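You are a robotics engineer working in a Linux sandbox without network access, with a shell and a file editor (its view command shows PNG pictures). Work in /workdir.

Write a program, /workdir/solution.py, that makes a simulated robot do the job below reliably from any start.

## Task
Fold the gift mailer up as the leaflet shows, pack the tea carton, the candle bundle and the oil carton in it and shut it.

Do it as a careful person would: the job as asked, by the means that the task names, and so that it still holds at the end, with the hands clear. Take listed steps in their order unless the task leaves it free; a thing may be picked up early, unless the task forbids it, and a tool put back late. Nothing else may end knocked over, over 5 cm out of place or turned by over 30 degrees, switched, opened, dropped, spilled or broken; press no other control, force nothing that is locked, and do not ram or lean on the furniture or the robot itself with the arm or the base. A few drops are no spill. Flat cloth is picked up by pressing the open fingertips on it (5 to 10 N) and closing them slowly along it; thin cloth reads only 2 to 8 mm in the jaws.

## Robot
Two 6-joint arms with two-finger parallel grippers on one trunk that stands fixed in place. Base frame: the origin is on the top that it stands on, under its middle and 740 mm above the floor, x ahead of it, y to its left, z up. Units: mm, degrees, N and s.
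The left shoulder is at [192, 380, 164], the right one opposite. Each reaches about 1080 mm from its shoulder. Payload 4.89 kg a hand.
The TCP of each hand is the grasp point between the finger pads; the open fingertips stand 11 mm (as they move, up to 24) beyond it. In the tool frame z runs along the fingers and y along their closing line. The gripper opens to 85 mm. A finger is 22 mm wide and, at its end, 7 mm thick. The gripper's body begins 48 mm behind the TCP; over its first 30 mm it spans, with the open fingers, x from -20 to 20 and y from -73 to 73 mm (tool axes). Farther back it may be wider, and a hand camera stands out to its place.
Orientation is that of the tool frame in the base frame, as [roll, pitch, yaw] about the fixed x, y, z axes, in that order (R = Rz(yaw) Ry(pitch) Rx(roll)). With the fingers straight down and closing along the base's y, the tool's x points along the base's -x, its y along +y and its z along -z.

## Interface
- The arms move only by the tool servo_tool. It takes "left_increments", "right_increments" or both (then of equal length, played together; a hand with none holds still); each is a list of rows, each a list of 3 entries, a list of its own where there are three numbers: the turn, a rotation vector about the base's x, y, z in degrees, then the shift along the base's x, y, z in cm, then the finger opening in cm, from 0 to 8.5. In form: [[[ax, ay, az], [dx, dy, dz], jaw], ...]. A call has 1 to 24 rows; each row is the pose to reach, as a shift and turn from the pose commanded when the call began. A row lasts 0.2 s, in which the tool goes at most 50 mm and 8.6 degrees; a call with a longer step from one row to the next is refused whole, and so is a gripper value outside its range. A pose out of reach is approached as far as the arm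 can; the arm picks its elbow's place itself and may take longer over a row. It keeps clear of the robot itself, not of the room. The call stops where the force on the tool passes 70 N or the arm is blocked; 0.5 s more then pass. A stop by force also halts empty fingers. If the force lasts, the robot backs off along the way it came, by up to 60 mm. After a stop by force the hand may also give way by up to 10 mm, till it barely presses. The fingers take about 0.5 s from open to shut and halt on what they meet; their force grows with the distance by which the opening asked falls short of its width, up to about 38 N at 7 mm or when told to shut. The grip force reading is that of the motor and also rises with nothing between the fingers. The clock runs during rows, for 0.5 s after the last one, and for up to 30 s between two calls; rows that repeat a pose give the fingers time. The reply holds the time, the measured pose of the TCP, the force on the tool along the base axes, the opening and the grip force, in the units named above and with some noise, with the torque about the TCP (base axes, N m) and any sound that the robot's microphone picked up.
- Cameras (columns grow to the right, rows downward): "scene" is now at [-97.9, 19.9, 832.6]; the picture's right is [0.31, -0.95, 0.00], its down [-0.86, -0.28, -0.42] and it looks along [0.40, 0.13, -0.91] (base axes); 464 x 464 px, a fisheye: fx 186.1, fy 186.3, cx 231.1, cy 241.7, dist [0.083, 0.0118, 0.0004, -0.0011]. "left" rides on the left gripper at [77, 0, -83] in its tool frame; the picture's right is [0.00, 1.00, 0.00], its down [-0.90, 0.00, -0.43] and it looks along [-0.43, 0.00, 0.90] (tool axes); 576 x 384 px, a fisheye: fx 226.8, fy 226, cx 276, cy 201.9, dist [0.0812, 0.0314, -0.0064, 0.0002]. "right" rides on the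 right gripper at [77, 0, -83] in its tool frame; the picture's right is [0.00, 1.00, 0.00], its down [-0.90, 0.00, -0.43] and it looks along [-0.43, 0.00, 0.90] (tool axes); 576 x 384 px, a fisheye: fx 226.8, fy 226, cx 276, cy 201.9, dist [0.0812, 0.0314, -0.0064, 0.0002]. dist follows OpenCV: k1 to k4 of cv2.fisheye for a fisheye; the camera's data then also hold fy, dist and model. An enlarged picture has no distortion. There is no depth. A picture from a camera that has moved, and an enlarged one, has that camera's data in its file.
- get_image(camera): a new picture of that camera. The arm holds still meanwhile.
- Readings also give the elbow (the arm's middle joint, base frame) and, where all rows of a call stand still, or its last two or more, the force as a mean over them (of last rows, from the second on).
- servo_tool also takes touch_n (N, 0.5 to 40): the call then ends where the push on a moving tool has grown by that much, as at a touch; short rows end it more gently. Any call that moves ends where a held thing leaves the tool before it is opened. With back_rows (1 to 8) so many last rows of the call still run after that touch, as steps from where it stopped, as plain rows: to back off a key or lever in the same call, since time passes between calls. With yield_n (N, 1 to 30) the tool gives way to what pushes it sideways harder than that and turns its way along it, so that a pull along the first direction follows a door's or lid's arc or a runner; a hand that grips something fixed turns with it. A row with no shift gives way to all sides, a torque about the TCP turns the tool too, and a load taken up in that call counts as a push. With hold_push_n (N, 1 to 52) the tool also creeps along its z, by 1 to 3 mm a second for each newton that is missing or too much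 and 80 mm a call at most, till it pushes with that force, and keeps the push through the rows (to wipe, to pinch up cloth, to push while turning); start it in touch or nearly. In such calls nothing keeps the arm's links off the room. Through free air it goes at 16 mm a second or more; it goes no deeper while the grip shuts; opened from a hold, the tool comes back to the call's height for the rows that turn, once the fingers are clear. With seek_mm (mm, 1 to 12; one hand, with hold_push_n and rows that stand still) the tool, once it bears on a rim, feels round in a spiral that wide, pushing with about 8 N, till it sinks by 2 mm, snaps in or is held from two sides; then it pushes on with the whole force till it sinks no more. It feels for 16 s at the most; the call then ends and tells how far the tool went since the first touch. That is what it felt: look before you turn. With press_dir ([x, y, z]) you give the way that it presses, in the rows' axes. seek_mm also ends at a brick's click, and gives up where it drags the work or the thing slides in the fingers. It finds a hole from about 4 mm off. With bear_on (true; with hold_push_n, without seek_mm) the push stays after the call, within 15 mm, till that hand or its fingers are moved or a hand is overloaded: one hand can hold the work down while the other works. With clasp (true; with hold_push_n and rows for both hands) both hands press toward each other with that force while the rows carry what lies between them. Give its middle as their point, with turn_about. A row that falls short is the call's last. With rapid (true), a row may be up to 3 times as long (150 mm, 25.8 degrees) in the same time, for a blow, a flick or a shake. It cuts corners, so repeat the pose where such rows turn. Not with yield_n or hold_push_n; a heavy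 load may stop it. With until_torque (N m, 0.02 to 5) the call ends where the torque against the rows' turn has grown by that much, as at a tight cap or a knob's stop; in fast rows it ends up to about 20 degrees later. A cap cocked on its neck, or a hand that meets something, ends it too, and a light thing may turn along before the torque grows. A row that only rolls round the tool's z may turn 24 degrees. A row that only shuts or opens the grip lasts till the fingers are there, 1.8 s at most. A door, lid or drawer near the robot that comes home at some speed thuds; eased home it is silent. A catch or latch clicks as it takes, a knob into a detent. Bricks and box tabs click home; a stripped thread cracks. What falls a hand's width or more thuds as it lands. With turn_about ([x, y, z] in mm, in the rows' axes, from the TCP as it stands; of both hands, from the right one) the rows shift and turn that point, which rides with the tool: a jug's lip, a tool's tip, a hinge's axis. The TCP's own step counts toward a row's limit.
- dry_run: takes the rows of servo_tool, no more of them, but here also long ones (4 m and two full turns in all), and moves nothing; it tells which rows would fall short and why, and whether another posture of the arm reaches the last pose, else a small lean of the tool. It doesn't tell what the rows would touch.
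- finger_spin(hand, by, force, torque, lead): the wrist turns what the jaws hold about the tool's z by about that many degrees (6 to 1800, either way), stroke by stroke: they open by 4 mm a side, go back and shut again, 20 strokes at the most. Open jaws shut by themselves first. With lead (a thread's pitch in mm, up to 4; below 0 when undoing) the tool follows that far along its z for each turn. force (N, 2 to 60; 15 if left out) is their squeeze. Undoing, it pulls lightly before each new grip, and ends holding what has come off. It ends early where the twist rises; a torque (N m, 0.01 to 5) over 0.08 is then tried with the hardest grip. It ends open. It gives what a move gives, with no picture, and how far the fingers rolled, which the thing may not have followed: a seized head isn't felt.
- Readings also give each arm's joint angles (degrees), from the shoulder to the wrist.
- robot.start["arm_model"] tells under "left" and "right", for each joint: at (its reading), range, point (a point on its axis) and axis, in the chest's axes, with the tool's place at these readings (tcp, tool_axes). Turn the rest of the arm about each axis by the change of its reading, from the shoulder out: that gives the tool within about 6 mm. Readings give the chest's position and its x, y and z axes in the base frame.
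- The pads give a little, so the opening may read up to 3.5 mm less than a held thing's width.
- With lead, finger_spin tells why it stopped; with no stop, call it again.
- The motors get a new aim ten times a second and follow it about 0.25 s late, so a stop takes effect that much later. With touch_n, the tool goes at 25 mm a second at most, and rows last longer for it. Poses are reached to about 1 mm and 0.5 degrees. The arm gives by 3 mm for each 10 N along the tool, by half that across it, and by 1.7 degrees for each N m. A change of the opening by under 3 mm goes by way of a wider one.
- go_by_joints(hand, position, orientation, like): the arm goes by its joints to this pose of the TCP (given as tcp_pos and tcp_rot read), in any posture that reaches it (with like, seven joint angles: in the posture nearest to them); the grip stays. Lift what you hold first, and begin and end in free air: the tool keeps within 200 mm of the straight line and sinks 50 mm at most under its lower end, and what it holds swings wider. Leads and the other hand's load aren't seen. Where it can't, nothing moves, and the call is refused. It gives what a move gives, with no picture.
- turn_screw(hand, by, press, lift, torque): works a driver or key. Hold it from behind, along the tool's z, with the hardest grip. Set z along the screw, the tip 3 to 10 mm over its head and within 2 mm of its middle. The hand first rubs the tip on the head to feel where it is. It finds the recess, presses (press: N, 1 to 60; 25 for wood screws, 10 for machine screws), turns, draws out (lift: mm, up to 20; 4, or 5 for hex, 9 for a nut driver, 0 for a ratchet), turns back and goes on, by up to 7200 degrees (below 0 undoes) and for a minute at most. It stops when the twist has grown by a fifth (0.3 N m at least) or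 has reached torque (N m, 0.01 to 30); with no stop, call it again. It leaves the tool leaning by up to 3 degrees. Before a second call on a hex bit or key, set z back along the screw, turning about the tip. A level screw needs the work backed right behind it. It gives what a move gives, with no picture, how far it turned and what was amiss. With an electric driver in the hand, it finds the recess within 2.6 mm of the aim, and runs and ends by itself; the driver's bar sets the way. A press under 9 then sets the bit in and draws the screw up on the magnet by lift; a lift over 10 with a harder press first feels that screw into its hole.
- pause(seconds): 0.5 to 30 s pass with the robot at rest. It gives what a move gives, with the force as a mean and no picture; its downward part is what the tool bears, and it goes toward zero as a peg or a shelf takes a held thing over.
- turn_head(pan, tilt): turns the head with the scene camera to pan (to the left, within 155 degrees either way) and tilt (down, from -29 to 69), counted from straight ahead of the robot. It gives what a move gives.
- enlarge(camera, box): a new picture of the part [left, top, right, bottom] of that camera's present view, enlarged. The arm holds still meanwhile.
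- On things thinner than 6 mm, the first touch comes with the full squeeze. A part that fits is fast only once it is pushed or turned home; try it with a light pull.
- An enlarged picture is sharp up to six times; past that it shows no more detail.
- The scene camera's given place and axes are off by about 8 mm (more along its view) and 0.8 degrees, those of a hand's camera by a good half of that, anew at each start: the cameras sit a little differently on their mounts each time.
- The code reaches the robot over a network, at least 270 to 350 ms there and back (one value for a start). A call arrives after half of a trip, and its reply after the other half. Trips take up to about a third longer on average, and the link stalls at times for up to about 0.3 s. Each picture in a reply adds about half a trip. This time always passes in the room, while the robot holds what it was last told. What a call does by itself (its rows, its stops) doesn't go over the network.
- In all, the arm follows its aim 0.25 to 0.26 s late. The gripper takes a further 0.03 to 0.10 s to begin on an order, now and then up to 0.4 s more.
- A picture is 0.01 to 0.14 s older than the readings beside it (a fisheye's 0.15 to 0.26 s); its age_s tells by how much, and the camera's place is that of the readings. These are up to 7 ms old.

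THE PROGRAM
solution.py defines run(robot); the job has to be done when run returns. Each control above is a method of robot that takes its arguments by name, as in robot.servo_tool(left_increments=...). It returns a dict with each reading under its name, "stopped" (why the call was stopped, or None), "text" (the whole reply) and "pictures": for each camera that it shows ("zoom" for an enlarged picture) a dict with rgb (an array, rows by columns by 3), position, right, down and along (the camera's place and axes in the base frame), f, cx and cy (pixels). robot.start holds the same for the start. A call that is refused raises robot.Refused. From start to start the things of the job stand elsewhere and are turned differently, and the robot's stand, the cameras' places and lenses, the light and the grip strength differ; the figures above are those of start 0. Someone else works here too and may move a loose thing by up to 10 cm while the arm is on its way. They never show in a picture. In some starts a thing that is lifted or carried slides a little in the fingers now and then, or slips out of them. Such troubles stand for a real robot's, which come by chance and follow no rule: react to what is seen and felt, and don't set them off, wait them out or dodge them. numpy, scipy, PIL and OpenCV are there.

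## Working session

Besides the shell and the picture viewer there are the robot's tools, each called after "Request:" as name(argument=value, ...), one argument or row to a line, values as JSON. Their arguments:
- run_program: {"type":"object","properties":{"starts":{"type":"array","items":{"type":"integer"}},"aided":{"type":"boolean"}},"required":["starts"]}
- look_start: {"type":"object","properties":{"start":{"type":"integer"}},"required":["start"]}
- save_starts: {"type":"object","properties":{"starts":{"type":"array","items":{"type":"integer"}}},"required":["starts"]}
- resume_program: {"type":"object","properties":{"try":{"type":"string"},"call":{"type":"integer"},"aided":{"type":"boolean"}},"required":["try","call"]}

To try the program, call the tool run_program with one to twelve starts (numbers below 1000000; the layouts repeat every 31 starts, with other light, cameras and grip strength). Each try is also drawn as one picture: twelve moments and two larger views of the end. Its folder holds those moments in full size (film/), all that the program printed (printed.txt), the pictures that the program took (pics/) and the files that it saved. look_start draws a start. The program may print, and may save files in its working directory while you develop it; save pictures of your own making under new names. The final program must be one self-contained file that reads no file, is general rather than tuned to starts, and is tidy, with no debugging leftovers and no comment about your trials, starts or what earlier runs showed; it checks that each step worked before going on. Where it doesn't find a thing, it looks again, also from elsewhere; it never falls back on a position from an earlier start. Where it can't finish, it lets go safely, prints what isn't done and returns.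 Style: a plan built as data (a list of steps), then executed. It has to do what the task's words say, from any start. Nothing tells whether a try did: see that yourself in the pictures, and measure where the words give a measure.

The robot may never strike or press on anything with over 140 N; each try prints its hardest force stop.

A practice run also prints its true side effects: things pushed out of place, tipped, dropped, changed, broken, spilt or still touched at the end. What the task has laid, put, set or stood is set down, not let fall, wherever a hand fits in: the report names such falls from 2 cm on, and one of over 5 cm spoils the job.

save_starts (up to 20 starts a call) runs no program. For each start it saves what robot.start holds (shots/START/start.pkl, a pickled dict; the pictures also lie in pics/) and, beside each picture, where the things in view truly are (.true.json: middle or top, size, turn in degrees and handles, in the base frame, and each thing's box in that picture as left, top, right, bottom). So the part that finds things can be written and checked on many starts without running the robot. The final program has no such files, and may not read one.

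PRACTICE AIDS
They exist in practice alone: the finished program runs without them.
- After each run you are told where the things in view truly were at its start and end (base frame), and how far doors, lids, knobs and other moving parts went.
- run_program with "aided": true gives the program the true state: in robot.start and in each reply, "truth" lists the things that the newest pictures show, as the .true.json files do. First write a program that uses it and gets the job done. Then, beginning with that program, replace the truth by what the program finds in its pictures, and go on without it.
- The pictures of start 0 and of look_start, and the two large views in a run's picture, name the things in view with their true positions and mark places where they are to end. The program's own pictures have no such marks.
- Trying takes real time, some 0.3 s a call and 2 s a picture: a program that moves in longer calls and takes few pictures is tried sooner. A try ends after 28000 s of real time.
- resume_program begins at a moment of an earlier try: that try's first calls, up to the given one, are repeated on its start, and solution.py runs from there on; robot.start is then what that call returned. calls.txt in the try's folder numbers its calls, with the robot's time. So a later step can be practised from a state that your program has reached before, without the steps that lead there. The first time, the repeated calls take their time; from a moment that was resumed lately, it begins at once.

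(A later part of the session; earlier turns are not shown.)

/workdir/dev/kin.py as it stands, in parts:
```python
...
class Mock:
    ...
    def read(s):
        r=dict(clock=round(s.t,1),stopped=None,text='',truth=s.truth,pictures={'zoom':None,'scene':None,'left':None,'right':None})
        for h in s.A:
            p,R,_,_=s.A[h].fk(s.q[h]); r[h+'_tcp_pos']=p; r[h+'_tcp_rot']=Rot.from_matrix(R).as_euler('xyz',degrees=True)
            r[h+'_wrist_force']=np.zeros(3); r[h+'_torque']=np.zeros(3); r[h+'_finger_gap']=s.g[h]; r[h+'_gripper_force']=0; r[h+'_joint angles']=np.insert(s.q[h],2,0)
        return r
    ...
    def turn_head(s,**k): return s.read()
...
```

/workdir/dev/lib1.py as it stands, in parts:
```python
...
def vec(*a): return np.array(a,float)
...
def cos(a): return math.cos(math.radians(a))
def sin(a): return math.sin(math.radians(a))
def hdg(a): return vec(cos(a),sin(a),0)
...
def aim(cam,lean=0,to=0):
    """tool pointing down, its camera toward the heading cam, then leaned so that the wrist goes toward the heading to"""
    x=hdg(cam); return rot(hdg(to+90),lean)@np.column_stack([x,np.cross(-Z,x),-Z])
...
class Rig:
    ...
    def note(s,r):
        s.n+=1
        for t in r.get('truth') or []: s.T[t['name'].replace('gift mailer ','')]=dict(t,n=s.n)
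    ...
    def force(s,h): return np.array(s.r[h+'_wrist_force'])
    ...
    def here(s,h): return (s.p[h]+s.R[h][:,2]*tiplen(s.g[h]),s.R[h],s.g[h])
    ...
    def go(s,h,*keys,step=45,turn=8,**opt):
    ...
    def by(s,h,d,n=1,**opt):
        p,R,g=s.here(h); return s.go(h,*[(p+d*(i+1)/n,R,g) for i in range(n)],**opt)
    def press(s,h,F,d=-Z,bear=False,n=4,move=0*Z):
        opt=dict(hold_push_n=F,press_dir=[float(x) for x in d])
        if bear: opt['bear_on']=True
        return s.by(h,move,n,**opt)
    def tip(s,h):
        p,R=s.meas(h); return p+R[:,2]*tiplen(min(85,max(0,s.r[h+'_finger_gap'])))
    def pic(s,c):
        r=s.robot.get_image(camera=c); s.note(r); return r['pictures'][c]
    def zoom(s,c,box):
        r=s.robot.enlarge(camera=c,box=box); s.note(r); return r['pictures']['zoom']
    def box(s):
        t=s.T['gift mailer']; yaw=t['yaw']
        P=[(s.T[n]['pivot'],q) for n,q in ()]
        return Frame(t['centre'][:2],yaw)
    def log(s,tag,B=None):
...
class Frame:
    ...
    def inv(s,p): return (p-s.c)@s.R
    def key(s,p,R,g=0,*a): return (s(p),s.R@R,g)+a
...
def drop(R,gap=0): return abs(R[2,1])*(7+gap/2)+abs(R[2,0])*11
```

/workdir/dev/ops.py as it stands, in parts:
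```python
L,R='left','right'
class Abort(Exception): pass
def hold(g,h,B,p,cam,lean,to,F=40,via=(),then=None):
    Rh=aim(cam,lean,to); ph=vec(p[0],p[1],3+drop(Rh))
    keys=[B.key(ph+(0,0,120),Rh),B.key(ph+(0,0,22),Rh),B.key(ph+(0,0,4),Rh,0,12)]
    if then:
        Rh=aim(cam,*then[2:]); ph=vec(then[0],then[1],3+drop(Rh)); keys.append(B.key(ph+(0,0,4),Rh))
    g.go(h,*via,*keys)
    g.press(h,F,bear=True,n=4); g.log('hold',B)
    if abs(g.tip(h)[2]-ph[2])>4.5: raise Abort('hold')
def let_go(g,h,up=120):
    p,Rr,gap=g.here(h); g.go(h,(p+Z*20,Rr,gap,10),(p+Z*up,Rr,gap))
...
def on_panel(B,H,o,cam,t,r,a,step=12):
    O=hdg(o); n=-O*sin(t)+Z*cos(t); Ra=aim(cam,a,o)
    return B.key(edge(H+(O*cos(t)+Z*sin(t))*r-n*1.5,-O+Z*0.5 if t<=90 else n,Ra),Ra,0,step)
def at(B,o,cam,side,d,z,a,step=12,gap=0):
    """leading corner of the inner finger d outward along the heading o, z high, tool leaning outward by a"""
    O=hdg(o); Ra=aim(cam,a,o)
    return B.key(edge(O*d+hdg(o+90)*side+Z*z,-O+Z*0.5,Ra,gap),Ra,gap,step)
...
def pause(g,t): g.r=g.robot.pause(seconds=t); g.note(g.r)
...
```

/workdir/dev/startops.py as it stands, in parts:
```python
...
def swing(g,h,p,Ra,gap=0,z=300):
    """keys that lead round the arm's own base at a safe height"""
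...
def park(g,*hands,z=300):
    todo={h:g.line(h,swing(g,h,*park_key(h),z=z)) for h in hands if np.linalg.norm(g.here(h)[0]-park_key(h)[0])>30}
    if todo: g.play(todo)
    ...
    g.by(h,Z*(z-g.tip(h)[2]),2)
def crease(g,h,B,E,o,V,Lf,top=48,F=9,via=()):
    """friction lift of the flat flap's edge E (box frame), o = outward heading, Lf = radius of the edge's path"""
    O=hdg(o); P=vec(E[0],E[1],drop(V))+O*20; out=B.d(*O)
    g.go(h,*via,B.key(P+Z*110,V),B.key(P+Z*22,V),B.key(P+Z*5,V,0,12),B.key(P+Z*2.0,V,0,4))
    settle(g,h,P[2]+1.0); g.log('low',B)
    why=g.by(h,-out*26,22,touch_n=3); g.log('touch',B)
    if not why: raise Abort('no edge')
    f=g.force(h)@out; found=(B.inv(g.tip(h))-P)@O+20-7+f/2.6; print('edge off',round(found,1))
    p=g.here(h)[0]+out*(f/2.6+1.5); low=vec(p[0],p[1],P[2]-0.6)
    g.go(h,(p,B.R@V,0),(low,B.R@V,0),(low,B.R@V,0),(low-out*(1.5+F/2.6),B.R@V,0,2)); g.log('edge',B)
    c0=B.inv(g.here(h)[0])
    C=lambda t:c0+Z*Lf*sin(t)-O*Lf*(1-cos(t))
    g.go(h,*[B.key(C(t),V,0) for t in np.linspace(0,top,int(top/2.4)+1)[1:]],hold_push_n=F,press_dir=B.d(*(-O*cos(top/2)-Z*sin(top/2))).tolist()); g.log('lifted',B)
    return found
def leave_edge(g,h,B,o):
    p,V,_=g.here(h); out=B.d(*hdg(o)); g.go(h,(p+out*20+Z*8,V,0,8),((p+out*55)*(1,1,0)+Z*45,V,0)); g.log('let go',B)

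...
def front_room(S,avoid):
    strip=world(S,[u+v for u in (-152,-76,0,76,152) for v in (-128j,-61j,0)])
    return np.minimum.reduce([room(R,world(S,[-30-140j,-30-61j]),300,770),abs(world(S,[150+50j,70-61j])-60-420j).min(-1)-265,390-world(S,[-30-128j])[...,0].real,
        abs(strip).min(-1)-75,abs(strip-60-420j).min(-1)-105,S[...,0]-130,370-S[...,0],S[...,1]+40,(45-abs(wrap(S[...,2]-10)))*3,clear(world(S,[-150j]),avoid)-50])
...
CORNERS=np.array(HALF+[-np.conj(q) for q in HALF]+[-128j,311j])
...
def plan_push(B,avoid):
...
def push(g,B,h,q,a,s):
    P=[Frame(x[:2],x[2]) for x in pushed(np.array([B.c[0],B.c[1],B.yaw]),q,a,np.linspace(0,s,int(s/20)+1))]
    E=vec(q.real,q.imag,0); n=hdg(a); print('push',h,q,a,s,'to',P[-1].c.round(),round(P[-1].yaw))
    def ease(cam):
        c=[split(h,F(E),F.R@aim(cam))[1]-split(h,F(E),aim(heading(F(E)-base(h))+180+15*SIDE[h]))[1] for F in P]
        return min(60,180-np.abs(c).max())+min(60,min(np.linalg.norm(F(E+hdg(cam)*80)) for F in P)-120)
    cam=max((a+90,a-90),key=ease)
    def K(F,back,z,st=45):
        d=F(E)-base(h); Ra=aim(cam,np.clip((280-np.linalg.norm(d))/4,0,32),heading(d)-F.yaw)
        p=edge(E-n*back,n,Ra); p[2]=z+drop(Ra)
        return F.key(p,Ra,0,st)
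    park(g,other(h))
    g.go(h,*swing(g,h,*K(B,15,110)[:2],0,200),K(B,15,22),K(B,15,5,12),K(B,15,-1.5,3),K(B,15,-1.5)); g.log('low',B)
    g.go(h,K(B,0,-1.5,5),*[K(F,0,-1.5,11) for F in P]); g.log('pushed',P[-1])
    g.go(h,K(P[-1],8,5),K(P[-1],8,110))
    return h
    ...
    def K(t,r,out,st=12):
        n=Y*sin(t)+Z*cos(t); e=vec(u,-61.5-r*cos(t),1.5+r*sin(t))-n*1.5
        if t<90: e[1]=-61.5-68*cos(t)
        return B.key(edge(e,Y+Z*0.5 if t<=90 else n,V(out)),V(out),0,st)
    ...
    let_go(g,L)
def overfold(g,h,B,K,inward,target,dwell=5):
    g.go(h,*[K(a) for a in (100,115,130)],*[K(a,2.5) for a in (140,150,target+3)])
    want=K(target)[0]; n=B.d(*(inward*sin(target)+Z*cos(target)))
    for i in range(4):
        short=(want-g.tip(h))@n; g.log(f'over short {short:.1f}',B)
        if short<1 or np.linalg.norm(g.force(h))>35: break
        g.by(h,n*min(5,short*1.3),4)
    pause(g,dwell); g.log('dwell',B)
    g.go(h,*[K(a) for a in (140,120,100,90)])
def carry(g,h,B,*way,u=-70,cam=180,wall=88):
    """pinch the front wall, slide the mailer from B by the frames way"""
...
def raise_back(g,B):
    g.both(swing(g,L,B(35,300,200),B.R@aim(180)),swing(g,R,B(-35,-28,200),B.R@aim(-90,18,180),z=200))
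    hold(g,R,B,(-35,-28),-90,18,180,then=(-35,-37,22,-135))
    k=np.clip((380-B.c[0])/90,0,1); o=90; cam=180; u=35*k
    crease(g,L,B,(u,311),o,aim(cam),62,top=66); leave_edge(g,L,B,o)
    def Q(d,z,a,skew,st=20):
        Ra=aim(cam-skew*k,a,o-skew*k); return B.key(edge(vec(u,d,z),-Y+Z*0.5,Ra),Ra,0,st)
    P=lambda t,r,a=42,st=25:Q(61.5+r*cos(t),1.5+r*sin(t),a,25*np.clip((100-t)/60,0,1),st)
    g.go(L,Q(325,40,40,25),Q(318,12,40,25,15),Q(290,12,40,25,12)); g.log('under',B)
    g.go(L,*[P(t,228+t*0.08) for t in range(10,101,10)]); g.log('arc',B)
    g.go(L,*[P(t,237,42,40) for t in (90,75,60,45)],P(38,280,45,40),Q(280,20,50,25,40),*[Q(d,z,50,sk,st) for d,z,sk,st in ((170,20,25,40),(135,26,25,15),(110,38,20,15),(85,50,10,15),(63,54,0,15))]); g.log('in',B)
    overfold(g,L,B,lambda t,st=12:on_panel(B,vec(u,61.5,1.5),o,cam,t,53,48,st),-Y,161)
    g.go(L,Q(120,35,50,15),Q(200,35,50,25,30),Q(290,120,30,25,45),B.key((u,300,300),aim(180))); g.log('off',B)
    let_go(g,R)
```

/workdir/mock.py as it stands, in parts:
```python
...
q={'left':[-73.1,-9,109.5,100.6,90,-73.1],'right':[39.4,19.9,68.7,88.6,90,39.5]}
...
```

```bash
cd /workdir && cat dev/lidops.py dev/e3.py; cat dev/e7.py; cat mock.py mm.sh mk.sh; cat dev/kin.py
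```

```text
SK=15
def ray(a): return vec(0,cos(a),sin(a))
HINGE=vec(0,65,69.4)
def along(h,a):
    """tool whose wrist lies along ray(a), closing across it, camera outward"""
    return aim(0 if h==R else 180,90-a,90)
def tuck_key(B,h,lid,tuck,r,gap,st=25,flip=False):
    Ra=rot(ray(lid+tuck+90),SK*(1 if h==L else -1))@along(h,lid+tuck)
    return B.key(HINGE+ray(lid)*119.5+ray(lid+tuck)*28-Ra[:,2]*(r-28),Ra,gap,st)
def pinch_tuck(g,h,B,lid,r=28):
    K=lambda *a:tuck_key(B,h,lid,0,*a)
    g.go(h,K(110,70,45),K(r,70),K(r,10),K(r,0),K(r,0),K(r,0)); g.log('tuck pinched',B)
def wing(g,h,B,su,lid,top=152,dwell=5):
    S,N,U=ray(lid),ray(lid+90),X*su; o=90-90*su
    Ra=aim(-90+20*su,40,o+20*su)
    def K(t,r=45,off=0,st=14):
        d=U*cos(t)+N*sin(t); n=-U*sin(t)+N*cos(t)
        return B.key(edge(HINGE+S*66+U*87+d*r-n*(1.5+off),n,Ra),Ra,0,st)
    g.go(h,B.key((220*su,60,170),Ra,0),K(0,110,25,30),K(0,42,22),*[K(t) for t in (0,20,40,60,80)]); g.log('wing80',B)
    g.go(h,*[K(t) for t in (100,120,135)],K(top,45,0,5)); g.log('wing',B)
    pause(g,dwell); g.log('dwell',B)
    g.go(h,*[K(t) for t in (135,115,95,75)],B.key((220*su,30,170),Ra,0)); g.log('off',B)
def hold_wall(g,h,B,su,F=15):
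    o=90-90*su; Rh=aim(o,20,o); p=edge(vec(93*su,-10,71),-X*su,Rh); p[2]=71+drop(Rh)-3
    g.go(h,B.key(p+(60*su,0,70),Rh),B.key(p+Z*20,Rh),B.key(p+Z*4,Rh,0,10))
    g.press(h,F,bear=True,n=5); g.log('hold wall',B)
def fold_tuck(g,h,B,lid,r=28,top=125,dwell=5):
    K=lambda l,t,rr=r,gap=0:tuck_key(B,h,l,t,rr,gap)
    g.go(h,*[K(lid+(30-lid)*t/top,t) for t in np.linspace(0,top,9)[1:]]); g.log('tuck',B)
    pause(g,dwell); g.log('dwell',B)
    g.go(h,*[K(30+(75-30)*f,top+(70-top)*f) for f in np.linspace(0,1,7)[1:]]); g.log('lid up',B)
    g.go(h,K(75,70,r,50),K(75,70,r,70),K(75,70,85,70)); g.log('released',B)
def cap(B,h,lid,tuck,back=0,st=12,a=36):
    C=HINGE+ray(lid)*119.5
    p1=C-ray(lid)*a-ray(lid+90)*1.5; p2=C+ray(lid+tuck)*a-ray(lid+tuck+90)*1.5
    w=lid+tuck/2-90
    return B.key((p1+p2)/2+ray(w)*back,along(h,w),np.linalg.norm(p1-p2),st)
def shut(g,h,B):
    def rear(lid,w,gap,s=83.5,st=12):
        p1=HINGE+ray(lid)*s-ray(lid+90)*1.5
        return B.key(p1+ray(w+90)*(gap/2+3.5*(w>lid-45)*0)+ray(w-90)*0,along(h,w),gap,st)
    g.go(h,B.key((30,20,290),along(h,100),0),B.key((0,200,260),along(h,70),0),rear(40,45,0,130,30),rear(45,45,0,95,30)); g.log('behind lid',B)
    g.go(h,*[rear(l,45+(l-45)*0.15,0,95) for l in (60,75,90,105,115)]); g.log('lid115',B)
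    g.go(h,rear(122,58,0,88),rear(128,62,0)); g.log('lid128',B)
    g.go(h,rear(134,68,68)); g.log('lid134',B)
    g.go(h,*[cap(B,h,138,t) for t in (80,95,105,114)]); g.log('tucked',B)
    g.go(h,*[cap(B,h,l,112) for l in (145,150,155,160)]); g.log('lid160',B)
    g.go(h,rear(160,120,65),rear(160,100,65),rear(162,78,65),rear(170,78,65),rear(177,78,65)); g.log('lid177',B)
    g.press(h,12,n=6); g.log('pressed',B)
    g.by(h,Z*60,4); g.log('up',B)
def run(robot):
    g=Rig(robot)
    try: job(g)
    except Abort as e: print('ABORT',e)
def job(g):
    g.pic('scene'); B=g.box(); lid=58
    for a,b,su in ((L,R,1),(R,L,-1)):
        g.go(a,B.key((-120*su,150,290),along(a,lid),70))
        pinch_tuck(g,a,B,lid)
        wing(g,b,B,su,lid)
        if a==L:
            g.go(a,tuck_key(B,a,lid,0,28,60),tuck_key(B,a,lid,0,110,60),B.key((-220*su,120,280),along(a,lid),0)); g.log('released',B)
    hold_wall(g,L,B,-1)
    fold_tuck(g,R,B,lid)
    shut(g,R,B)
    let_go(g,L); g.both([B.key((-260,20,200),aim(180))],[B.key((260,20,200),aim(0))])
    g.zoom('scene',[160,130,320,290]); g.log('end',B)
def run(robot):
    g=Rig(robot)
    try: job(g)
    except Abort as e: print('ABORT',e)
def job(g):
    g.pic('scene'); B=g.box(); h=R; V=aim(180); O=-Y; out=B.d(*O); F=11; Lf=67
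    P=vec(-30,-148,0)
    g.go(h,B.key(P+Z*22,V),B.key(P+Z*5,V,0,12),B.key(P+Z*2.0,V,0,4))
    settle(g,h,0.4); g.log('low',B)
    why=g.by(h,-out*26,22,touch_n=4); g.log('touch',B)
    f=g.force(h)@out
    g.by(h,-out*(F-f)/2.6,2); g.log('edge',B)
    c0=B.inv(g.here(h)[0]); print(c0)
    C=lambda t:c0+Z*Lf*sin(t)-O*Lf*(1-cos(t))
    for a,b,n in ((0,16,3),(16,28,2),(28,40,2),(40,52,2)):
        g.go(h,*[B.key(C(t),V,0) for t in np.linspace(a,b,n+1)[1:]]); g.log(f'lift{b}',B)
    leave_edge(g,h,B,-90)
import sys; sys.path.insert(0,'/workdir/dev'); sys.path.insert(0,'/workdir')
from kin import *
import solution
x,y,yaw=[float(a) for a in sys.argv[1:4]] if len(sys.argv)>3 else (300,-43,110)
q={'left':[-73.1,-9,109.5,100.6,90,-73.1],'right':[39.4,19.9,68.7,88.6,90,39.5]}
if 'park' in sys.argv:
    for h,s in (('left',1),('right',-1)):
        q[h]=Arm(h).ik(np.array([330,260*s,220.]),solution.aim(180),[0,0,130,130,90,0])[0]
if len(sys.argv)==2:
    import json; n=int(sys.argv[1]); st=pickle.load(open(f'/workdir/shots/{n}/start.pkl','rb'))
    q={h:np.array(st[h+'_joint angles'])[[0,1,3,4,5,6]] for h in q}
    t=[t for c in ('scene','left','right') for t in json.load(open(f'/workdir/shots/{n}/pics/000_{c}.true.json'))['things'] if t['name']=='gift mailer'][0]
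    x,y,yaw=*t['centre'][:2],t['yaw']; Mock.flip=y<0
if 'flip' in sys.argv: Mock.flip=True
m=Mock(q,[dict(name='gift mailer',centre=[x,y,2],yaw=yaw,tilt=0)])

def wrap_op(name,after):
    f=getattr(solution,name,None)
    if not f: return
    def w(*a,**k):
        r=f(*a,**k); F=after(*a,**k); m.truth=[dict(m.truth[0],centre=[F.c[0],F.c[1],2],yaw=(F.yaw+180)%360-180)]; return r
    setattr(solution,name,w)
def ap(g,B,h,q,a,s):
    x=solution.pushed(np.array([B.c[0],B.c[1],B.yaw]),q,a,[s])[0]; return solution.Frame(x[:2],x[2])
wrap_op('push',ap); wrap_op('carry',lambda g,h,B,*way,**k:way[-1])
solution.run(m); print({h:np.round(m.q[h]).tolist() for h in m.q})
#!/bin/bash
for s in "$@"; do echo "== $s $(Q=${Q:-12} python3 mock.py $s 2>&1 | grep -v '^\[[0-9]*\] \|STOP touch\|edge off\|^{\|^plan' | sed 's/ to \[.*//; s/push //; s/\.0$//' | cut -c1-110 | head -${N:-12} | tr -s ' ' | tr '\n' ' ')"; done
#!/bin/bash
cat "$@" > /workdir/solution.py; python3 -m py_compile /workdir/solution.py
import numpy as np, pickle
from scipy.spatial.transform import Rotation as Rot
_st=pickle.load(open('/workdir/shots/0/start.pkl','rb'))
def _r(a,t):
    K=np.array([[0,-a[2],a[1]],[a[2],0,-a[0]],[-a[1],a[0],0]]); return np.eye(3)+np.sin(t)*K+(1-np.cos(t))*K@K
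class Arm:
    def __init__(s,h):
        m=_st['arm_model'][h]; I=[0,1,3,4,5,6]
        s.at=np.array(m['at'])[I]; s.rng=np.array(m['range'])[I]; s.pt=np.array(m['point'])[I]+[0,0,164]
        s.ax=np.array(m['axis'])[I]; s.ax/=np.linalg.norm(s.ax,axis=1)[:,None]
        s.tcp=np.array(m['tcp'])+[0,0,164]; s.R0=np.array(m['tool_axes']).T
    def fk(s,q):
        R=np.eye(3); t=np.zeros(3); P=[];A=[]
        for i in range(6):
            P.append(R@s.pt[i]+t); A.append(R@s.ax[i])
            Ri=_r(s.ax[i],np.radians(q[i]-s.at[i])); t=t+R@(s.pt[i]-Ri@s.pt[i]); R=R@Ri
        return R@s.tcp+t,R@s.R0,np.array(P),np.array(A)
    def ik(s,p,R,q):
        q=np.array(q,float)
        for it in range(60):
            p1,R1,P,A=s.fk(q); e=np.r_[p-p1,300*Rot.from_matrix(R@R1.T).as_rotvec()]
            if np.linalg.norm(e)<0.05: break
            J=np.vstack([np.cross(A,p1-P).T,300*A.T])
            d=np.degrees(J.T@np.linalg.solve(J@J.T+25*np.eye(6),e)); q+=d*min(1,15/np.abs(d).max())
        return q,np.linalg.norm(e)
    def caps(s,q):
        p,R,P,A=s.fk(q); z=R[:,2]
        w1=P[3]
        return {'sh':(P[0],P[1],62),'up':(P[1],P[2],55),'el':(P[2],P[2]+(P[3]-P[2])@A[2]*A[2],55),'fo':(P[2]+(P[3]-P[2])@A[2]*A[2],P[3],45),'w1':(P[3],P[4],45),'w2':(P[4],P[5],45),'w3':(P[5],p-z*110,42),'palm':(p-z*65-R[:,1]*50,p-z*65+R[:,1]*50,22),'cam':(p-z*83+R[:,0]*77,p-z*100+R[:,0]*40,22),'fin':(p-z*50,p+z*12,12)}
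def segd(a,b,c,d):
    t=np.linspace(0,1,15)[:,None]; P=a+(b-a)*t; e=d-c
    f=np.clip((P-c)@e/max(e@e,1e-9),0,1)[:,None]; return np.linalg.norm(P-c-f*e,axis=1).min()
MAST=[(np.array([0,0,0.]),np.array([0,0,120.]),48),(np.array([0,0,120.]),np.array([-110,0,830.]),25)]
class Mock:
    """kinematics only"""
    class Refused(Exception): pass
    flip=False; quiet=float(__import__('os').environ.get('Q',0))
    def __init__(s,q,truth,gap=(85,0),verbose=True):
        s.A={h:Arm(h) for h in('left','right')}; s.q={h:np.array(v,float) for h,v in q.items()}; s.g=dict(zip(('left','right'),gap)); s.t=0; s.truth=truth; s.n=0
        s.start=s.read()
    def read(s):
        r=dict(clock=round(s.t,1),stopped=None,text='',truth=s.truth,pictures={'zoom':None,'scene':None,'left':None,'right':None})
        for h in s.A:
            p,R,_,_=s.A[h].fk(s.q[h]); r[h+'_tcp_pos']=p; r[h+'_tcp_rot']=Rot.from_matrix(R).as_euler('xyz',degrees=True)
            r[h+'_wrist_force']=np.zeros(3); r[h+'_torque']=np.zeros(3); r[h+'_finger_gap']=s.g[h]; r[h+'_gripper_force']=0; r[h+'_joint angles']=np.insert(s.q[h],2,0)
        return r
    def servo_tool(s,**k):
        rows={h:k[h+'_increments'] for h in s.A if h+'_increments' in k}; s.n+=1
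        base={h:s.A[h].fk(s.q[h])[:2] for h in rows}; bad={}
        def note(k,v):
            if k not in bad or v<bad[k]: bad[k]=v
        for i in range(len(next(iter(rows.values())))):
            if 'touch_n' in k and i>len(next(iter(rows.values())))*0.55: break
            for h,rw in rows.items():
                a,d,g=rw[i]; q,e=s.A[h].ik(base[h][0]+10*np.array(d),Rot.from_rotvec(a,degrees=True).as_matrix()@base[h][1],s.q[h])
                if e>1: note(h+' unreachable',-e)
                if np.abs(q-s.q[h]).max()>25: note(h+' fast joint',-np.abs(q-s.q[h]).max())
                m=np.minimum(q-s.A[h].rng[:,0],s.A[h].rng[:,1]-q)
                if q[2]>154: note(h+' elbow',159-q[2])
                if m.min()<4: note(f'{h} joint{m.argmin()}',m.min())
                if min(abs(q[4]),180-abs(q[4]))<12: note(h+' wrist singular',abs(q[4]))
                s.q[h]=q; s.g[h]=g*10
            C={h:s.A[h].caps(s.q[h]) for h in s.A}
            for a,ca in C['left'].items():
                for b,cb in C['right'].items():
                    d=segd(ca[0],ca[1],cb[0],cb[1])-ca[2]-cb[2]
                    if d<(15 if a in('palm','cam','fin','w3') and b in('palm','cam','fin','w3') else 40): note(f'L.{a}-R.{b}',d)
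            for h in rows:
                for a,ca in C[h].items():
                    for mm in MAST:
                        d=segd(ca[0],ca[1],mm[0],mm[1])-ca[2]-mm[2]
                        if d<25: note(f'{h}.{a}-mast',d)
                    d=min(ca[0][2],ca[1][2])-ca[2]
                    if d<5 and a!='fin': note(f'{h}.{a}-table',d)
                    if s.flip:
                        P=ca[0]+(ca[1]-ca[0])*np.linspace(0,1,6)[:,None]
                        for y0,y1,x0 in ((-295,125,400),(-430,-15,425)):
                            t=np.clip(((P[:,0]-x0)*0.58+P[:,2]*0.81),0,326); Q=np.c_[x0+t*0.58,np.clip(P[:,1],y0,y1),t*0.81]
                            d=np.linalg.norm(P-Q,axis=1).min()-ca[2]
                            if d<20: note(f'{h}.{a}-leaflet',d)
                        if P[:,0].max()+ca[2]>700: note(f'{h}.{a}-frontwall',720-P[:,0].max()-ca[2])
                    elif min(ca[0][0],ca[1][0])-ca[2]<-260: note(f'{h}.{a}-wall',min(ca[0][0],ca[1][0])-ca[2])
                    if a in('w2','w3','palm','cam','fin'):
                        for b in('sh','up'):
                            cb=C[h][b]; d=segd(ca[0],ca[1],cb[0],cb[1])-ca[2]-cb[2]
                            if d<20: note(f'{h}.{a}-own {b}',d)
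            s.t+=0.2
        s.t+=0.9
        if Mock.quiet: bad={k:v for k,v in bad.items() if v<(2 if 'elbow' in k or 'joint' in k else Mock.quiet)}
        if bad and Mock.quiet: print(f'   !! {s.n}:',', '.join(f'{k} {v:.0f}' for k,v in sorted(bad.items(),key=lambda x:x[1])[:3]))
        elif bad: print(f'   !! call {s.n}:',', '.join(f'{k} {v:.0f}' for k,v in bad.items()),{h:np.round(s.q[h]).tolist() for h in rows})
        return dict(s.read(),stopped='touch' if 'touch_n' in k else None)
    def get_image(s,**k): return s.read()
    def enlarge(s,**k): return s.read()
    def turn_head(s,**k): return s.read()
    def pause(s,**k): s.t+=k['seconds']; return s.read()
```

```bash
cd /workdir && cat dev/cam.py dev/tops2.py dev/scan1.py | head -120; ls runs | tail -20; cat runs/051_start9/printed.txt | cut -c1-220 | head -60; ls runs/044_start0 runs/044_start0/film runs/044_start0/pics
```

```text
import numpy as np, cv2, json, pickle
from PIL import Image
def load(path):
    p={k:(np.array(v) if isinstance(v,list) else v) for k,v in json.load(open(path[:-4]+'.json')).items()}
    p['rgb']=np.array(Image.open(path).convert('RGB')); return p
def project(p,X):
    d=np.asarray(X,float)-p['position']
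    x,y,z=d@p['right'],d@p['down'],d@p['along']
    if p.get('model')=='fisheye':
        r=np.hypot(x,y)+1e-9; t=np.arctan2(r,z); k=p['dist']
        s=t*(1+k[0]*t**2+k[1]*t**4+k[2]*t**6+k[3]*t**8)/r
    else: s=1/np.maximum(z,1e-3)
    return np.stack([p['cx']+p['f']*x*s,p['cy']+p.get('fy',p['f'])*y*s],-1)
def topview(p,x0,x1,y0,y1,res=1.0,z=0.0,frame=None):
    """picture: up = +x, left = +y"""
    xs=np.arange(x1,x0,-res); ys=np.arange(y1,y0,-res)
    X,Y=np.meshgrid(xs,ys,indexing='ij')
    P=np.stack([X,Y,np.full_like(X,z)],-1)
    uv=project(p,P).astype(np.float32)
    return cv2.remap(p['rgb'],uv[...,0],uv[...,1],cv2.INTER_CUBIC)
def boxview(p,c,yaw,u0,u1,v0,v1,res=0.5,z=3.0):
    us=np.arange(u0,u1,res); vs=np.arange(v1,v0,-res)
    U,V=np.meshgrid(us,vs); a=np.radians(yaw)
    P=np.stack([c[0]+U*np.cos(a)-V*np.sin(a),c[1]+U*np.sin(a)+V*np.cos(a),np.full_like(U,z)],-1)
    uv=project(p,P).astype(np.float32)
    return cv2.remap(p['rgb'],uv[...,0],uv[...,1],cv2.INTER_CUBIC)
import sys; sys.path.insert(0,'/workdir/dev')
from cam import *
ims=[]
S=[int(a) for a in sys.argv[2:]]
for s in S:
    p=load(f'/workdir/shots/{s}/pics/000_scene.png')
    im=topview(p,-300,700,-900,900,3.6) if s%31 in(6,22,24) else topview(p,-300,700,-700,1100,3.6)
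    im=im.copy(); cv2.putText(im,str(s),(5,20),0,0.7,(255,0,0),2); ims.append(im)
while len(ims)%3: ims.append(ims[0]*0)
Image.fromarray(np.vstack([np.hstack(ims[i:i+3]) for i in range(0,len(ims),3)])).save(sys.argv[1])
import sys; sys.path.insert(0,'/workdir/dev'); sys.path.insert(0,'/workdir')
from solution import *
import itertools
def arm(h,tip,Rr):
    s=SIDE[h]; z=Rr[:,2]; w=tip-266*z; b=base(h); d=np.linalg.norm((w-b)[:2])
    if d<140: return None,-200
    a=heading(w-b)+s*math.degrees(math.asin(134/d)); e=hdg(a); n=hdg(a-90*s)
    a5=unit(np.cross(n,z)); a5*=np.sign(a5@e); w2=w-100*a5; w1=w2-134*n; S=b+Z*164; D=np.linalg.norm(w1-S)
    if D>815: return None,815-D
    r=(w1-S)/D; up=unit(Z-r*r[2]); x=(425**2+D*D-392**2)/(2*D); E=S+r*x+up*math.sqrt(max(0,425**2-x*x)); p=tip-z*24
    C={'sh':(S,S+138*n,62),'up':(S+138*n,E+138*n,55),'fo':(E,w1,45),'w1':(w1,w2,45),'w2':(w2,w,45),'w3':(w,p-z*110,42),'palm':(p-z*65-Rr[:,1]*50,p-z*65+Rr[:,1]*50,22),'cam':(p-z*83+Rr[:,0]*77,p-z*100+Rr[:,0]*40,22)}
    return C,min(D-165,800-D)
from kin import segd,MAST
def self_m(C):
    m=[segd(*C[a][:2],*C[b][:2])-C[a][2]-C[b][2] for a in('w2','w3','palm','cam') for b in('sh','up')]
    m+=[segd(*C[a][:2],*k[:2])-C[a][2]-k[2] for a in('w1','w2','w3','palm','cam') for k in MAST]
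    return min(m)
def pair(A,B): return min(segd(*A[a][:2],*B[b][:2])-A[a][2]-B[b][2] for a in A for b in('fo','w1','w2','w3','palm','cam'))
if __name__=='__main__':
  for x,y,yaw in [(206,221,106),(315,292,89),(248,364,109),(272,383,94),(305,256,99),(247,394,96),(329,342,80),(332,233,114),(245,303,57),(256,377,68),(326,399,77),(234,363,120),(348,237,106),(260,238,118),(200,227,113),(339,263,37),(150,230,0),(230,210,-10),(260,284,88),(250,100,90),(250,150,120),(280,0,0),(280,80,45)]:
    B=Frame((x,y),yaw); u=-50; side=np.clip((np.linalg.norm(B(u,-140,0)-base(R))-730)/4.5,0,30)
    Rs=[arm(R,B(u,v,z),B.R@rot(X,o)@aim(180,side,180)) for v,z,o in((-148,0,0),(-70,50,5),(-25,28,29))]
    res=[]
    for hu,to,lean in itertools.product((0,30,60),(-20,0,30,60,90,120),(6,14,22,30)):
        C,m=arm(L,B(hu,25,3),B.R@aim(max(to,30),lean,to))
        if m<0: continue
        res.append((round(min(m,self_m(C),*[pair(C,r[0]) for r in Rs if r[0]])),hu,to,lean))
    print((x,y,yaw),round(min(r[1] for r in Rs)),sorted(res)[::-1][:3])
039_start0
040_start0
041_start0
042_start0
043_start0
044_start0
045_start0
045_start16
045_start22
045_start29
046_start0
047_start0
048_start0
049_start0
050_start22
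050_start29
050_start9
051_start22
051_start9
052_start9
[332. 233. 114.] -177
plan 159 3 [262.  35.  43.]
push left (152-92j) 180 96.0 to [349. 175.   0.] 98
[5] low t=14.5 L:174.1,-92.1,-0.2 F(0.8,0.1,3.7) g0 R:-839.2,409.0,330.9 F(-0.2,0.2,0.5) g0 | 332,233,2 y114 t0 
[6] pushed t=18.7 L:159.7,-92.3,2.6 F(5.1,4.3,14.8) g0 R:-859.5,171.4,330.9 F(0.1,0.3,-0.1) g0 | 350,186,2 y101 t0 
[350. 187. 101.] -138
plan 106 2 [266.  20.  42.]
push left (238+0j) 180 192.0 to [351.  18.   0.] 80
[10] low t=30.3 L:259.4,-0.6,1.5 F(-1.6,1.0,6.2) g0 R:-861.1,218.6,330.8 F(-0.2,0.4,1.3) g0 | 350,187,2 y101 t0 
[11] pushed t=35.5 L:245.5,-1.5,2.6 F(4.6,2.1,15.6) g0 R:-715.3,-79.6,330.9 F(-0.4,0.7,-0.5) g0 | 361,70,2 y84 t0 
[361.  71.  84.] -95
plan 60 1 [265.  71.  41.]
push left (-205-56j) 90 256.0 to [265.  71.   0.] 41
[16] low t=51.6 L:-206.2,-78.7,-0.0 F(-0.7,0.9,4.0) g0 R:-773.0,-19.8,330.9 F(0.2,0.2,-0.9) g0 | 361,71,2 y84 t0 
[18] pushed t=59.0 L:-204.9,-63.6,-0.0 F(1.6,-2.4,5.6) g0 R:-481.2,-603.0,330.9 F(-0.5,0.3,0.6) g0 | 267,87,2 y44 t0 
SHORT left hand out of reach, approached as far as the arm can row 4 (row 4: the arm would meet the other arm; short by 17.0 mm and 0.0 degrees)
[267.  87.  44.] 33
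[25] hold t=74.0 L:43.7,25.5,6.9 F(-5.9,6.8,38.7) g0 R:-30.1,-170.0,129.6 F(-1.4,0.3,0.4) g0 | 267,87,2 y44 t0 
[27] low t=77.3 L:43.8,25.4,6.9 F(-5.7,7.2,41.7) g0 R:-30.2,-149.1,1.1 F(-0.1,0.4,0.0) g0 | 267,87,2 y44 t0 
STOP stopped in row 15 (right hand): the force on the tool changed by as much as was asked; the commanded pose now lies on the row's line, as far along as 
[28] touch t=81.1 L:43.8,25.4,6.9 F(-6.4,6.7,42.2) g0 R:-29.7,-134.0,2.5 F(0.6,-0.6,2.5) g0 | 267,87,2 y44 t0 
edge off -0.7
[29] edge t=83.2 L:43.9,25.3,6.9 F(-6.0,6.6,42.6) g0 R:-30.0,-134.7,-0.1 F(-1.2,-10.1,5.3) g0 | 267,87,2 y44 t0 
[30] lifted t=88.7 L:44.1,25.5,6.8 F(-5.1,7.8,41.5) g0 R:-30.2,-99.6,52.6 F(-0.1,-0.0,0.2) g0 | 267,88,2 y44 t0 FW=16
[31] up t=90.9 L:44.0,24.7,6.9 F(-6.2,8.0,40.9) g0 R:-29.2,-70.4,53.8 F(0.1,0.1,-0.3) g0 | 267,88,2 y44 t0 FW=16
[32] over short -3.2 t=95.6 L:44.2,24.6,6.9 F(-5.5,8.0,41.0) g0 R:-30.5,-10.8,26.6 F(0.4,-0.2,-0.6) g0 | 267,88,2 y44 t0 FW=16
[33] dwell t=101.5 L:44.4,24.4,6.6 F(-4.3,6.9,41.8) g0 R:-30.5,-10.8,26.7 F(0.1,0.3,-0.5) g0 | 267,87,2 y44 t0 FW=16
[35] off t=105.2 L:44.4,24.3,6.6 F(-5.1,5.8,41.5) g0 R:-39.7,-96.5,161.2 F(-0.6,0.6,-0.5) g0 | 267,87,2 y44 t0 FW=16
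[41] pinched t=123.5 L:70.5,-62.3,35.4 F(-0.3,-0.0,-0.1) g0 R:-523.2,-587.0,329.9 F(0.1,-0.4,-0.4) g0 | 267,87,2 y44 t0 FW=16
[42] carried t=127.2 L:68.6,-62.1,36.2 F(0.6,-1.0,-0.5) g0 R:8.4,-683.6,329.9 F(0.2,-0.5,-0.3) g0 | 267,87,2 y44 t0 FW=16
[43] released t=129.8 L:69.5,-61.1,160.6 F(0.8,0.4,-0.4) g45 R:8.4,-683.5,329.8 F(-0.3,0.1,0.1) g0 | 267,87,2 y44 t0 FW=16
SHORT left hand out of reach, approached as far as the arm can row 22 (row 22: the arm would meet the robot's body; short by 26.0 mm and 0.0 degrees)
STOP stopped in row 22 (left hand): the arm was blocked (upper arm on something outside); the commanded pose is now the measured one
[47] hold t=141.2 L:-36.0,177.5,251.6 F(0.3,0.1,0.3) g0 R:-35.0,-37.1,5.4 F(-8.6,2.2,37.1) g0 | 267,88,2 y44 t0 FW=16
STOP stopped in row 2 (left hand): the arm was blocked (upper arm on something outside); the commanded pose is now the measured one
SHORT left hand out of reach, approached as far as the arm can row 6 (row 6: the arm would meet the robot's body; short by 15.0 mm and 0.0 degrees)
[49] low t=145.3 L:-35.1,179.9,19.3 F(-0.5,0.5,0.1) g0 R:-35.1,-37.0,6.3 F(-0.2,0.7,3.7) g0 | 267,87,2 y44 t0 FW=16
[50] touch t=150.5 L:-35.5,153.4,19.3 F(0.8,0.6,-0.9) g0 R:-35.1,-37.0,6.3 F(-0.6,0.5,4.4) g0 | 267,87,2 y44 t0 FW=16
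ABORT no edge
runs/044_start0:
calls.txt
film
film.png
pics
printed.txt
solution.py

runs/044_start0/film:
00_383s.png
01_404s.png
02_404s.png
03_427s.png
04_451s.png
05_451s.png
06_451s.png
07_477s.png
08_504s.png
09_531s.png
10_531s.png
11_553s.png

runs/044_start0/pics:
216_scene.json
216_scene.png
252_zoom.json
252_zoom.png
```

View /workdir/start0/pics/000_scene.png

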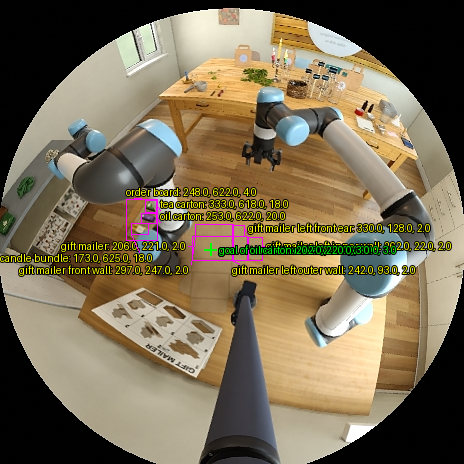

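```bash
cd /workdir && python3 - <<'E'
import re
s=open('dev/startops.py').read()
a=s.index('def crease('); b=s.index('def leave_edge')
s=s[:a]+'''def crease(g,h,B,E,o,V,Lf,top=48,F=9,via=()):
    """friction lift of the flat flap's edge E (box frame), o = outward heading, Lf = radius of the edge's path"""
    O=hdg(o); P=vec(E[0],E[1],drop(V))+O*15; out=B.d(*O)
    g.go(h,*via,B.key(P+Z*110,V),B.key(P+Z*22,V),B.key(P+Z*5,V,0,12),B.key(P+Z*2.0,V,0,4))
    g.press(h,3,n=6); g.log('table',B)
    d=(B.inv(g.tip(h))-P)@O+8+F/2.6
    for i in range(5):
        g.press(h,3,n=max(2,int(d/2)),move=-out*d); g.log('edge',B)
        f=g.force(h)@out
        if f>F-2.5: break
        d=min(4,(F-f)/2.2)
    c0=B.inv(g.here(h)[0])
    C=lambda t:c0+Z*Lf*sin(t)-O*Lf*(1-cos(t))
    g.go(h,*[B.key(C(t),V,0) for t in np.linspace(0,top,int(top/2.4)+1)[1:]],hold_push_n=F,press_dir=B.d(*(-O*cos(top/2)-Z*sin(top/2))).tolist()); g.log('lifted',B)
    leave_edge(g,h,B,o)
'''+s[b:]
a=s.index("    g.go(h,*swing(g,h,*K(B,15,110)"); b=s.index('def overfold')
s=s[:a]+'''    g.go(h,*swing(g,h,*K(B,20,110)[:2],0,200),K(B,20,22),K(B,20,5,12),K(B,20,2,3)); g.press(h,2.5,n=5); g.log('low',B)
    for part in np.array_split(np.array(P),int(s/70)+1):
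        if g.tip(h)[2]-drop(g.R[h])>1.8: break
        dz=g.here(h)[0][2]-drop(g.R[h])
        g.go(h,*[K(F,0,dz,4) for F in part],hold_push_n=2.5,press_dir=[0,0,-1]); g.log('pushed',part[-1]); last=part[-1]
    p,Ra,_=g.here(h); g.go(h,(p-B.d(*n)*4+Z*8,Ra,0,6),(p+Z*110,Ra,0))
    return h
def raise_front(g,B):
    p=vec(45,25,0); u=-30; to=15; lean=27
    def V(out): return aim(180,out,-90)
    hold(g,L,B,p,45,lean,to,via=swing(g,L,B(p+Z*130),B.R@aim(45,lean,to),z=200))
    g.go(R,*swing(g,R,B(u,-170,130),B.R@V(0),z=200)); snap(g,'held')
    crease(g,R,B,(u,-128),-90,V(0),67)
    Q=lambda d,z,st=12:at(B,-90,180,u,d,z,40,st)
    g.go(R,Q(142,32,30),Q(135,11),Q(116,11)); g.log('under',B)
    H=vec(u,-61.5,1.5); K=lambda t,st=12:on_panel(B,H,-90,180,t,np.interp(t,[35,110],[54,48]),np.interp(t,[70,90,110,130,150],[40,35,25,15,10]),st)
    g.go(R,K(35),K(70),K(90)); g.log('up',B)
    overfold(g,R,B,K,Y,150)
    g.by(R,B.d(-10,-25,110),3); g.log('off',B)
    let_go(g,L)
def project(p,P):
    d=np.asarray(P,float)-p['position']; x,y,z=d@p['right'],d@p['down'],d@p['along']
    if p.get('model')=='fisheye':
        r=np.hypot(x,y)+1e-9; t=np.arctan2(r,z); k=p['dist']; s=t*(1+k[0]*t**2+k[1]*t**4+k[2]*t**6+k[3]*t**8)/r
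    else: s=1/np.maximum(z,1e-3)
    return np.stack([p['cx']+p['f']*x*s,p['cy']+p.get('fy',p['f'])*y*s],-1)
def record(g,tag):
    json.dump(dict(tag=tag,truth=[t for t in g.T.values() if t['n']==g.n],read={k:g.r[k] for k in g.r if 'tcp' in k or 'joint' in k}),open(f'snap_{g.n-1:03d}.json','w'),default=lambda a:np.asarray(a).tolist())
def snap(g,tag,pts=None):
    B=g.box()
    if g.wide is not None:
        uv=project(g.wide,[B(q.real,q.imag,z) for q in (CORNERS if pts is None else pts) for z in (0,70)]); c=(uv.min(0)+uv.max(0))/2; r=(uv.max(0)-uv.min(0)).max()/2+8
        g.zoom('scene',[round(float(x)) for x in (*(c-r),*(c+r))]); record(g,tag)
    return g.box()
'''+s[s.index('def overfold'):]
s=s.replace("    crease(g,L,B,(u,311),o,aim(cam),62,top=66); leave_edge(g,L,B,o)","    snap(g,'held back'); crease(g,L,B,(u,311),o,aim(cam),62,top=66)")
open('dev/startops.py','w').write(s)
E
cat > dev/e4.py <<'E'
def run(robot):
    g=Rig(robot)
    try: job(g)
    except Abort as e: print('ABORT',e)
def avoids(c):
    if c[1]>0: return [(-900,-125,-900,900),(-20,420,c[1]+270,900)]
    return [(400,800,-310,135) if c[0]<45 else (425,800,-440,-5) if c[0]<80 else (457,800,-420,15),(220,450,-750,-400)]
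def need(g,name,lo,hi):
    if g.wide is not None and not lo<=g.T[name]['now']<=hi: raise Abort(name)
def job(g):
    park(g,L,R,z=380)
    g.note(g.robot.turn_head(pan=0,tilt=65)); g.wide=g.pic('scene'); record(g,'wide')
    if g.wide is not None:
        for y in (-400,0,400):
            uv=project(g.wide,[(x,y+d,0) for x in (-100,550) for d in (-330,330)]); c=(uv.min(0)+uv.max(0))/2; r=(uv.max(0)-uv.min(0)).max()/2
            g.zoom('scene',[round(float(x)) for x in (*(c-r),*(c+r))]); record(g,'survey')
    B=snap(g,'start'); flip=B.c[1]<0
    avoid=avoids(B.c)
    for i in range(7):
        S=np.array([B.c[0],B.c[1],B.yaw]); m=front_room(S,avoid); print(S.round(),int(m))
        if m>0: break
        h=push(g,B,*plan_push(B,avoid)); park(g,h); B=snap(g,'pushed')
    for h in ((R,) if flip else (L,)):
        c=B(0,60,0)
        for cam in (90,180,-90):
            p=vec(max(c[0],290),min(c[1],150) if h==L else min(c[1],100),170); g.go(h,*swing(g,h,p,aim(cam),0,200)); pause(g,0.5); g.pic(h); record(g,'calib')
        park(g,h)
    raise_front(g,B)
    park(g,R); B=snap(g,'front up'); need(g,'front wall',75,100)
    u=70
    if flip: carry(g,L,B,Frame((max(B.c[0],200),max(B.c[1],260)),B.yaw/2),Frame((385,320),0),u=u)
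    else: carry(g,L,B,Frame((290,min(B.c[1],150)),B.yaw/2),Frame((290,-15),0),u=u)
    B=snap(g,'at S1')
    raise_back(g,B)
    park(g,R if flip else L); B=snap(g,'back up'); need(g,'back wall',75,100)
    if flip: carry(g,L,B,Frame((370,300),-30),Frame((330,230),-70),Frame((255,150),-90),Frame((255,20),-90),u=70)
    else: carry(g,R,B,Frame((315,0),-90),u=0)
    park(g,L,R)
    snap(g,'at S3'); g.log('end',B)
E
./mk.sh dev/lib1.py dev/ops.py dev/startops.py dev/e4.py; N=14 ./mm.sh 9 22 29 0 16; rm -f snap_*.json
```

```text
== 9 [332. 233. 114.] -177 left (152-92j) 180 96 [349. 175. 98.] -129 left (238+0j) 180 128 [351. 62. 84.] -86 left (-205-56j) 90 256 [254. 62. 41.] 42  !! 46: left.up-wall -401, left.el-wall -401, left.fo-wall -391  !! 47: left.up-wall -401, left.el-wall -401, left.fo-wall -391  !! 50: left.up-wall -404, left.el-wall -404, left.fo-wall -394  !! 51: left.up-wall -324, left.el-wall -324, left.fo-wall -314  !! 52: left.up-wall -361, left.el-wall -361, left.fo-wall -351  !! 53: left.up-wall -341, left.el-wall -341, left.fo-wall -331  !! 54: left.up-wall -319, left.el-wall -319, left.fo-wall -309 
== 22 [ 36. -175. -80.] -135 right (137+171j) 147 320 [ 59. -82. -22.] -71 right (205-56j) 90 256  !! 7: right elbow 1  !! 8: right elbow 1  !! 9: right elbow 1 [104. 3. 21.] -34 right (-152-92j) 0 160 [187. 59. 47.] 22  !! 48: left.cam-mast -18  !! 49: left.fin-own sh 8  !! 52: left.palm-own sh -67, left.w2-own sh -64, left.palm-own up -60  !! 53: left.w2-own sh -64, left.w2-own up -57, left.w3-own sh -48 
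== 29 [ 198. 299. -175.] -390 left (137+171j) 147 32 [ 205. 292. -169.] -402 left (-70-128j) 90 256 [221. 99. 159.] -310 left (152-92j) 180 256 [337. -8. 116.] -183 right (-146+200j) 0 160 [326. 42. 89.] -103 right (-205-56j) 90 288 [218. 37. 41.] 41  !! 56: left.el-wall -397, left.up-wall -397, left.fo-wall -387  !! 59: left.el-wall -408, left.up-wall -408, left.fo-wall -398  !! 60: left.el-wall -372, left.up-wall -372, left.fo-wall -362 
== 0 [206. 221. 106.] -176 left (152-92j) 180 192 [206. 101. 74.] -57 left (205+56j) 270 192 [244. 34. 40.] 44  !! 40: left.up-wall -410, left.el-wall -410, left.fo-wall -400  !! 43: left.el-wall -420, left.up-wall -420, left.fo-wall -410  !! 44: left.el-wall -386, left.up-wall -386, left.fo-wall -376  !! 45: left.el-wall -396, left.up-wall -396, left.fo-wall -386  !! 46: left.el-wall -402, left.up-wall -402, left.fo-wall -392  !! 47: left.el-wall -402, left.up-wall -402, left.fo-wall -392  !! 48: left.el-wall -401, left.up-wall -401, left.fo-wall -391  !! 49: left.el-wall -396, left.up-wall -396, left.fo-wall -386  !! 50: left.el-wall -401, left.up-wall -401, left.fo-wall -391 
== 16 [251. 420. 160.] -315 left (152-92j) 180 288 [378. 298. 112.] -171 left (-137+171j) 33 96 [351. 310. 95.] -119 left (205+56j) 270 128 [394. 280. 72.] -116 left (-205-56j) 90 224 [310. 294. 35.] 31  !! 53: L.fo-R.w1 -22, L.fo-R.w2 -22, L.up-R.w1 -20  !! 54: L.up-R.w1 -60, L.up-R.w2 -60, L.fo-R.w1 -30  !! 56: left.w2-own sh -19, left.w2-own up -12, left.palm-own sh -10  !! 57: left.w2-own sh -19, left.w2-own up -12, left elbow -7  !! 58: left.w2-own sh -24, left.w2-own up -17, left elbow -7 
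```

```bash
cd /workdir && sed -i "s/^def snap(g,tag,pts=None):/def snap(g,tag,pts=None):\n    if g.wide is None: g.pic('scene')/" dev/startops.py && ./mk.sh dev/lib1.py dev/ops.py dev/startops.py dev/e4.py; N=14 ./mm.sh 9 22 29 0 16 6; rm -f snap_*.json
```

```text
== 9 [332. 233. 114.] -177 left (152-92j) 180 96 [349. 175. 98.] -129 left (238+0j) 180 128 [351. 62. 84.] -86 left (-205-56j) 90 256 [254. 62. 41.] 42 
== 22 [ 36. -175. -80.] -135 right (137+171j) 147 320 [ 59. -82. -22.] -71 right (205-56j) 90 256  !! 7: right elbow 1  !! 8: right elbow 1  !! 9: right elbow 1 [104. 3. 21.] -34 right (-152-92j) 0 160 [187. 59. 47.] 22 
== 29 [ 198. 299. -175.] -390 left (137+171j) 147 32 [ 205. 292. -169.] -402 left (-70-128j) 90 256 [221. 99. 159.] -310 left (152-92j) 180 256 [337. -8. 116.] -183 right (-146+200j) 0 160 [326. 42. 89.] -103 right (-205-56j) 90 288 [218. 37. 41.] 41 
== 0 [206. 221. 106.] -176 left (152-92j) 180 192 [206. 101. 74.] -57 left (205+56j) 270 192 [244. 34. 40.] 44 
== 16 [251. 420. 160.] -315 left (152-92j) 180 288 [378. 298. 112.] -171 left (-137+171j) 33 96 [351. 310. 95.] -119 left (205+56j) 270 128 [394. 280. 72.] -116 left (-205-56j) 90 224 [310. 294. 35.] 31 
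== 6 [ 107. -189. -85.] -150 right (152+92j) 180 96 [ 95. -106. -78.] -129 right (137+171j) 147 256 [119. -32. -32.] -38 right (30-128j) 90 256  !! 12: right elbow 2  !! 13: right elbow 2  !! 14: right elbow 2 [230. 181. -15.] 32  !! 36: right.cam-mast 2 
```

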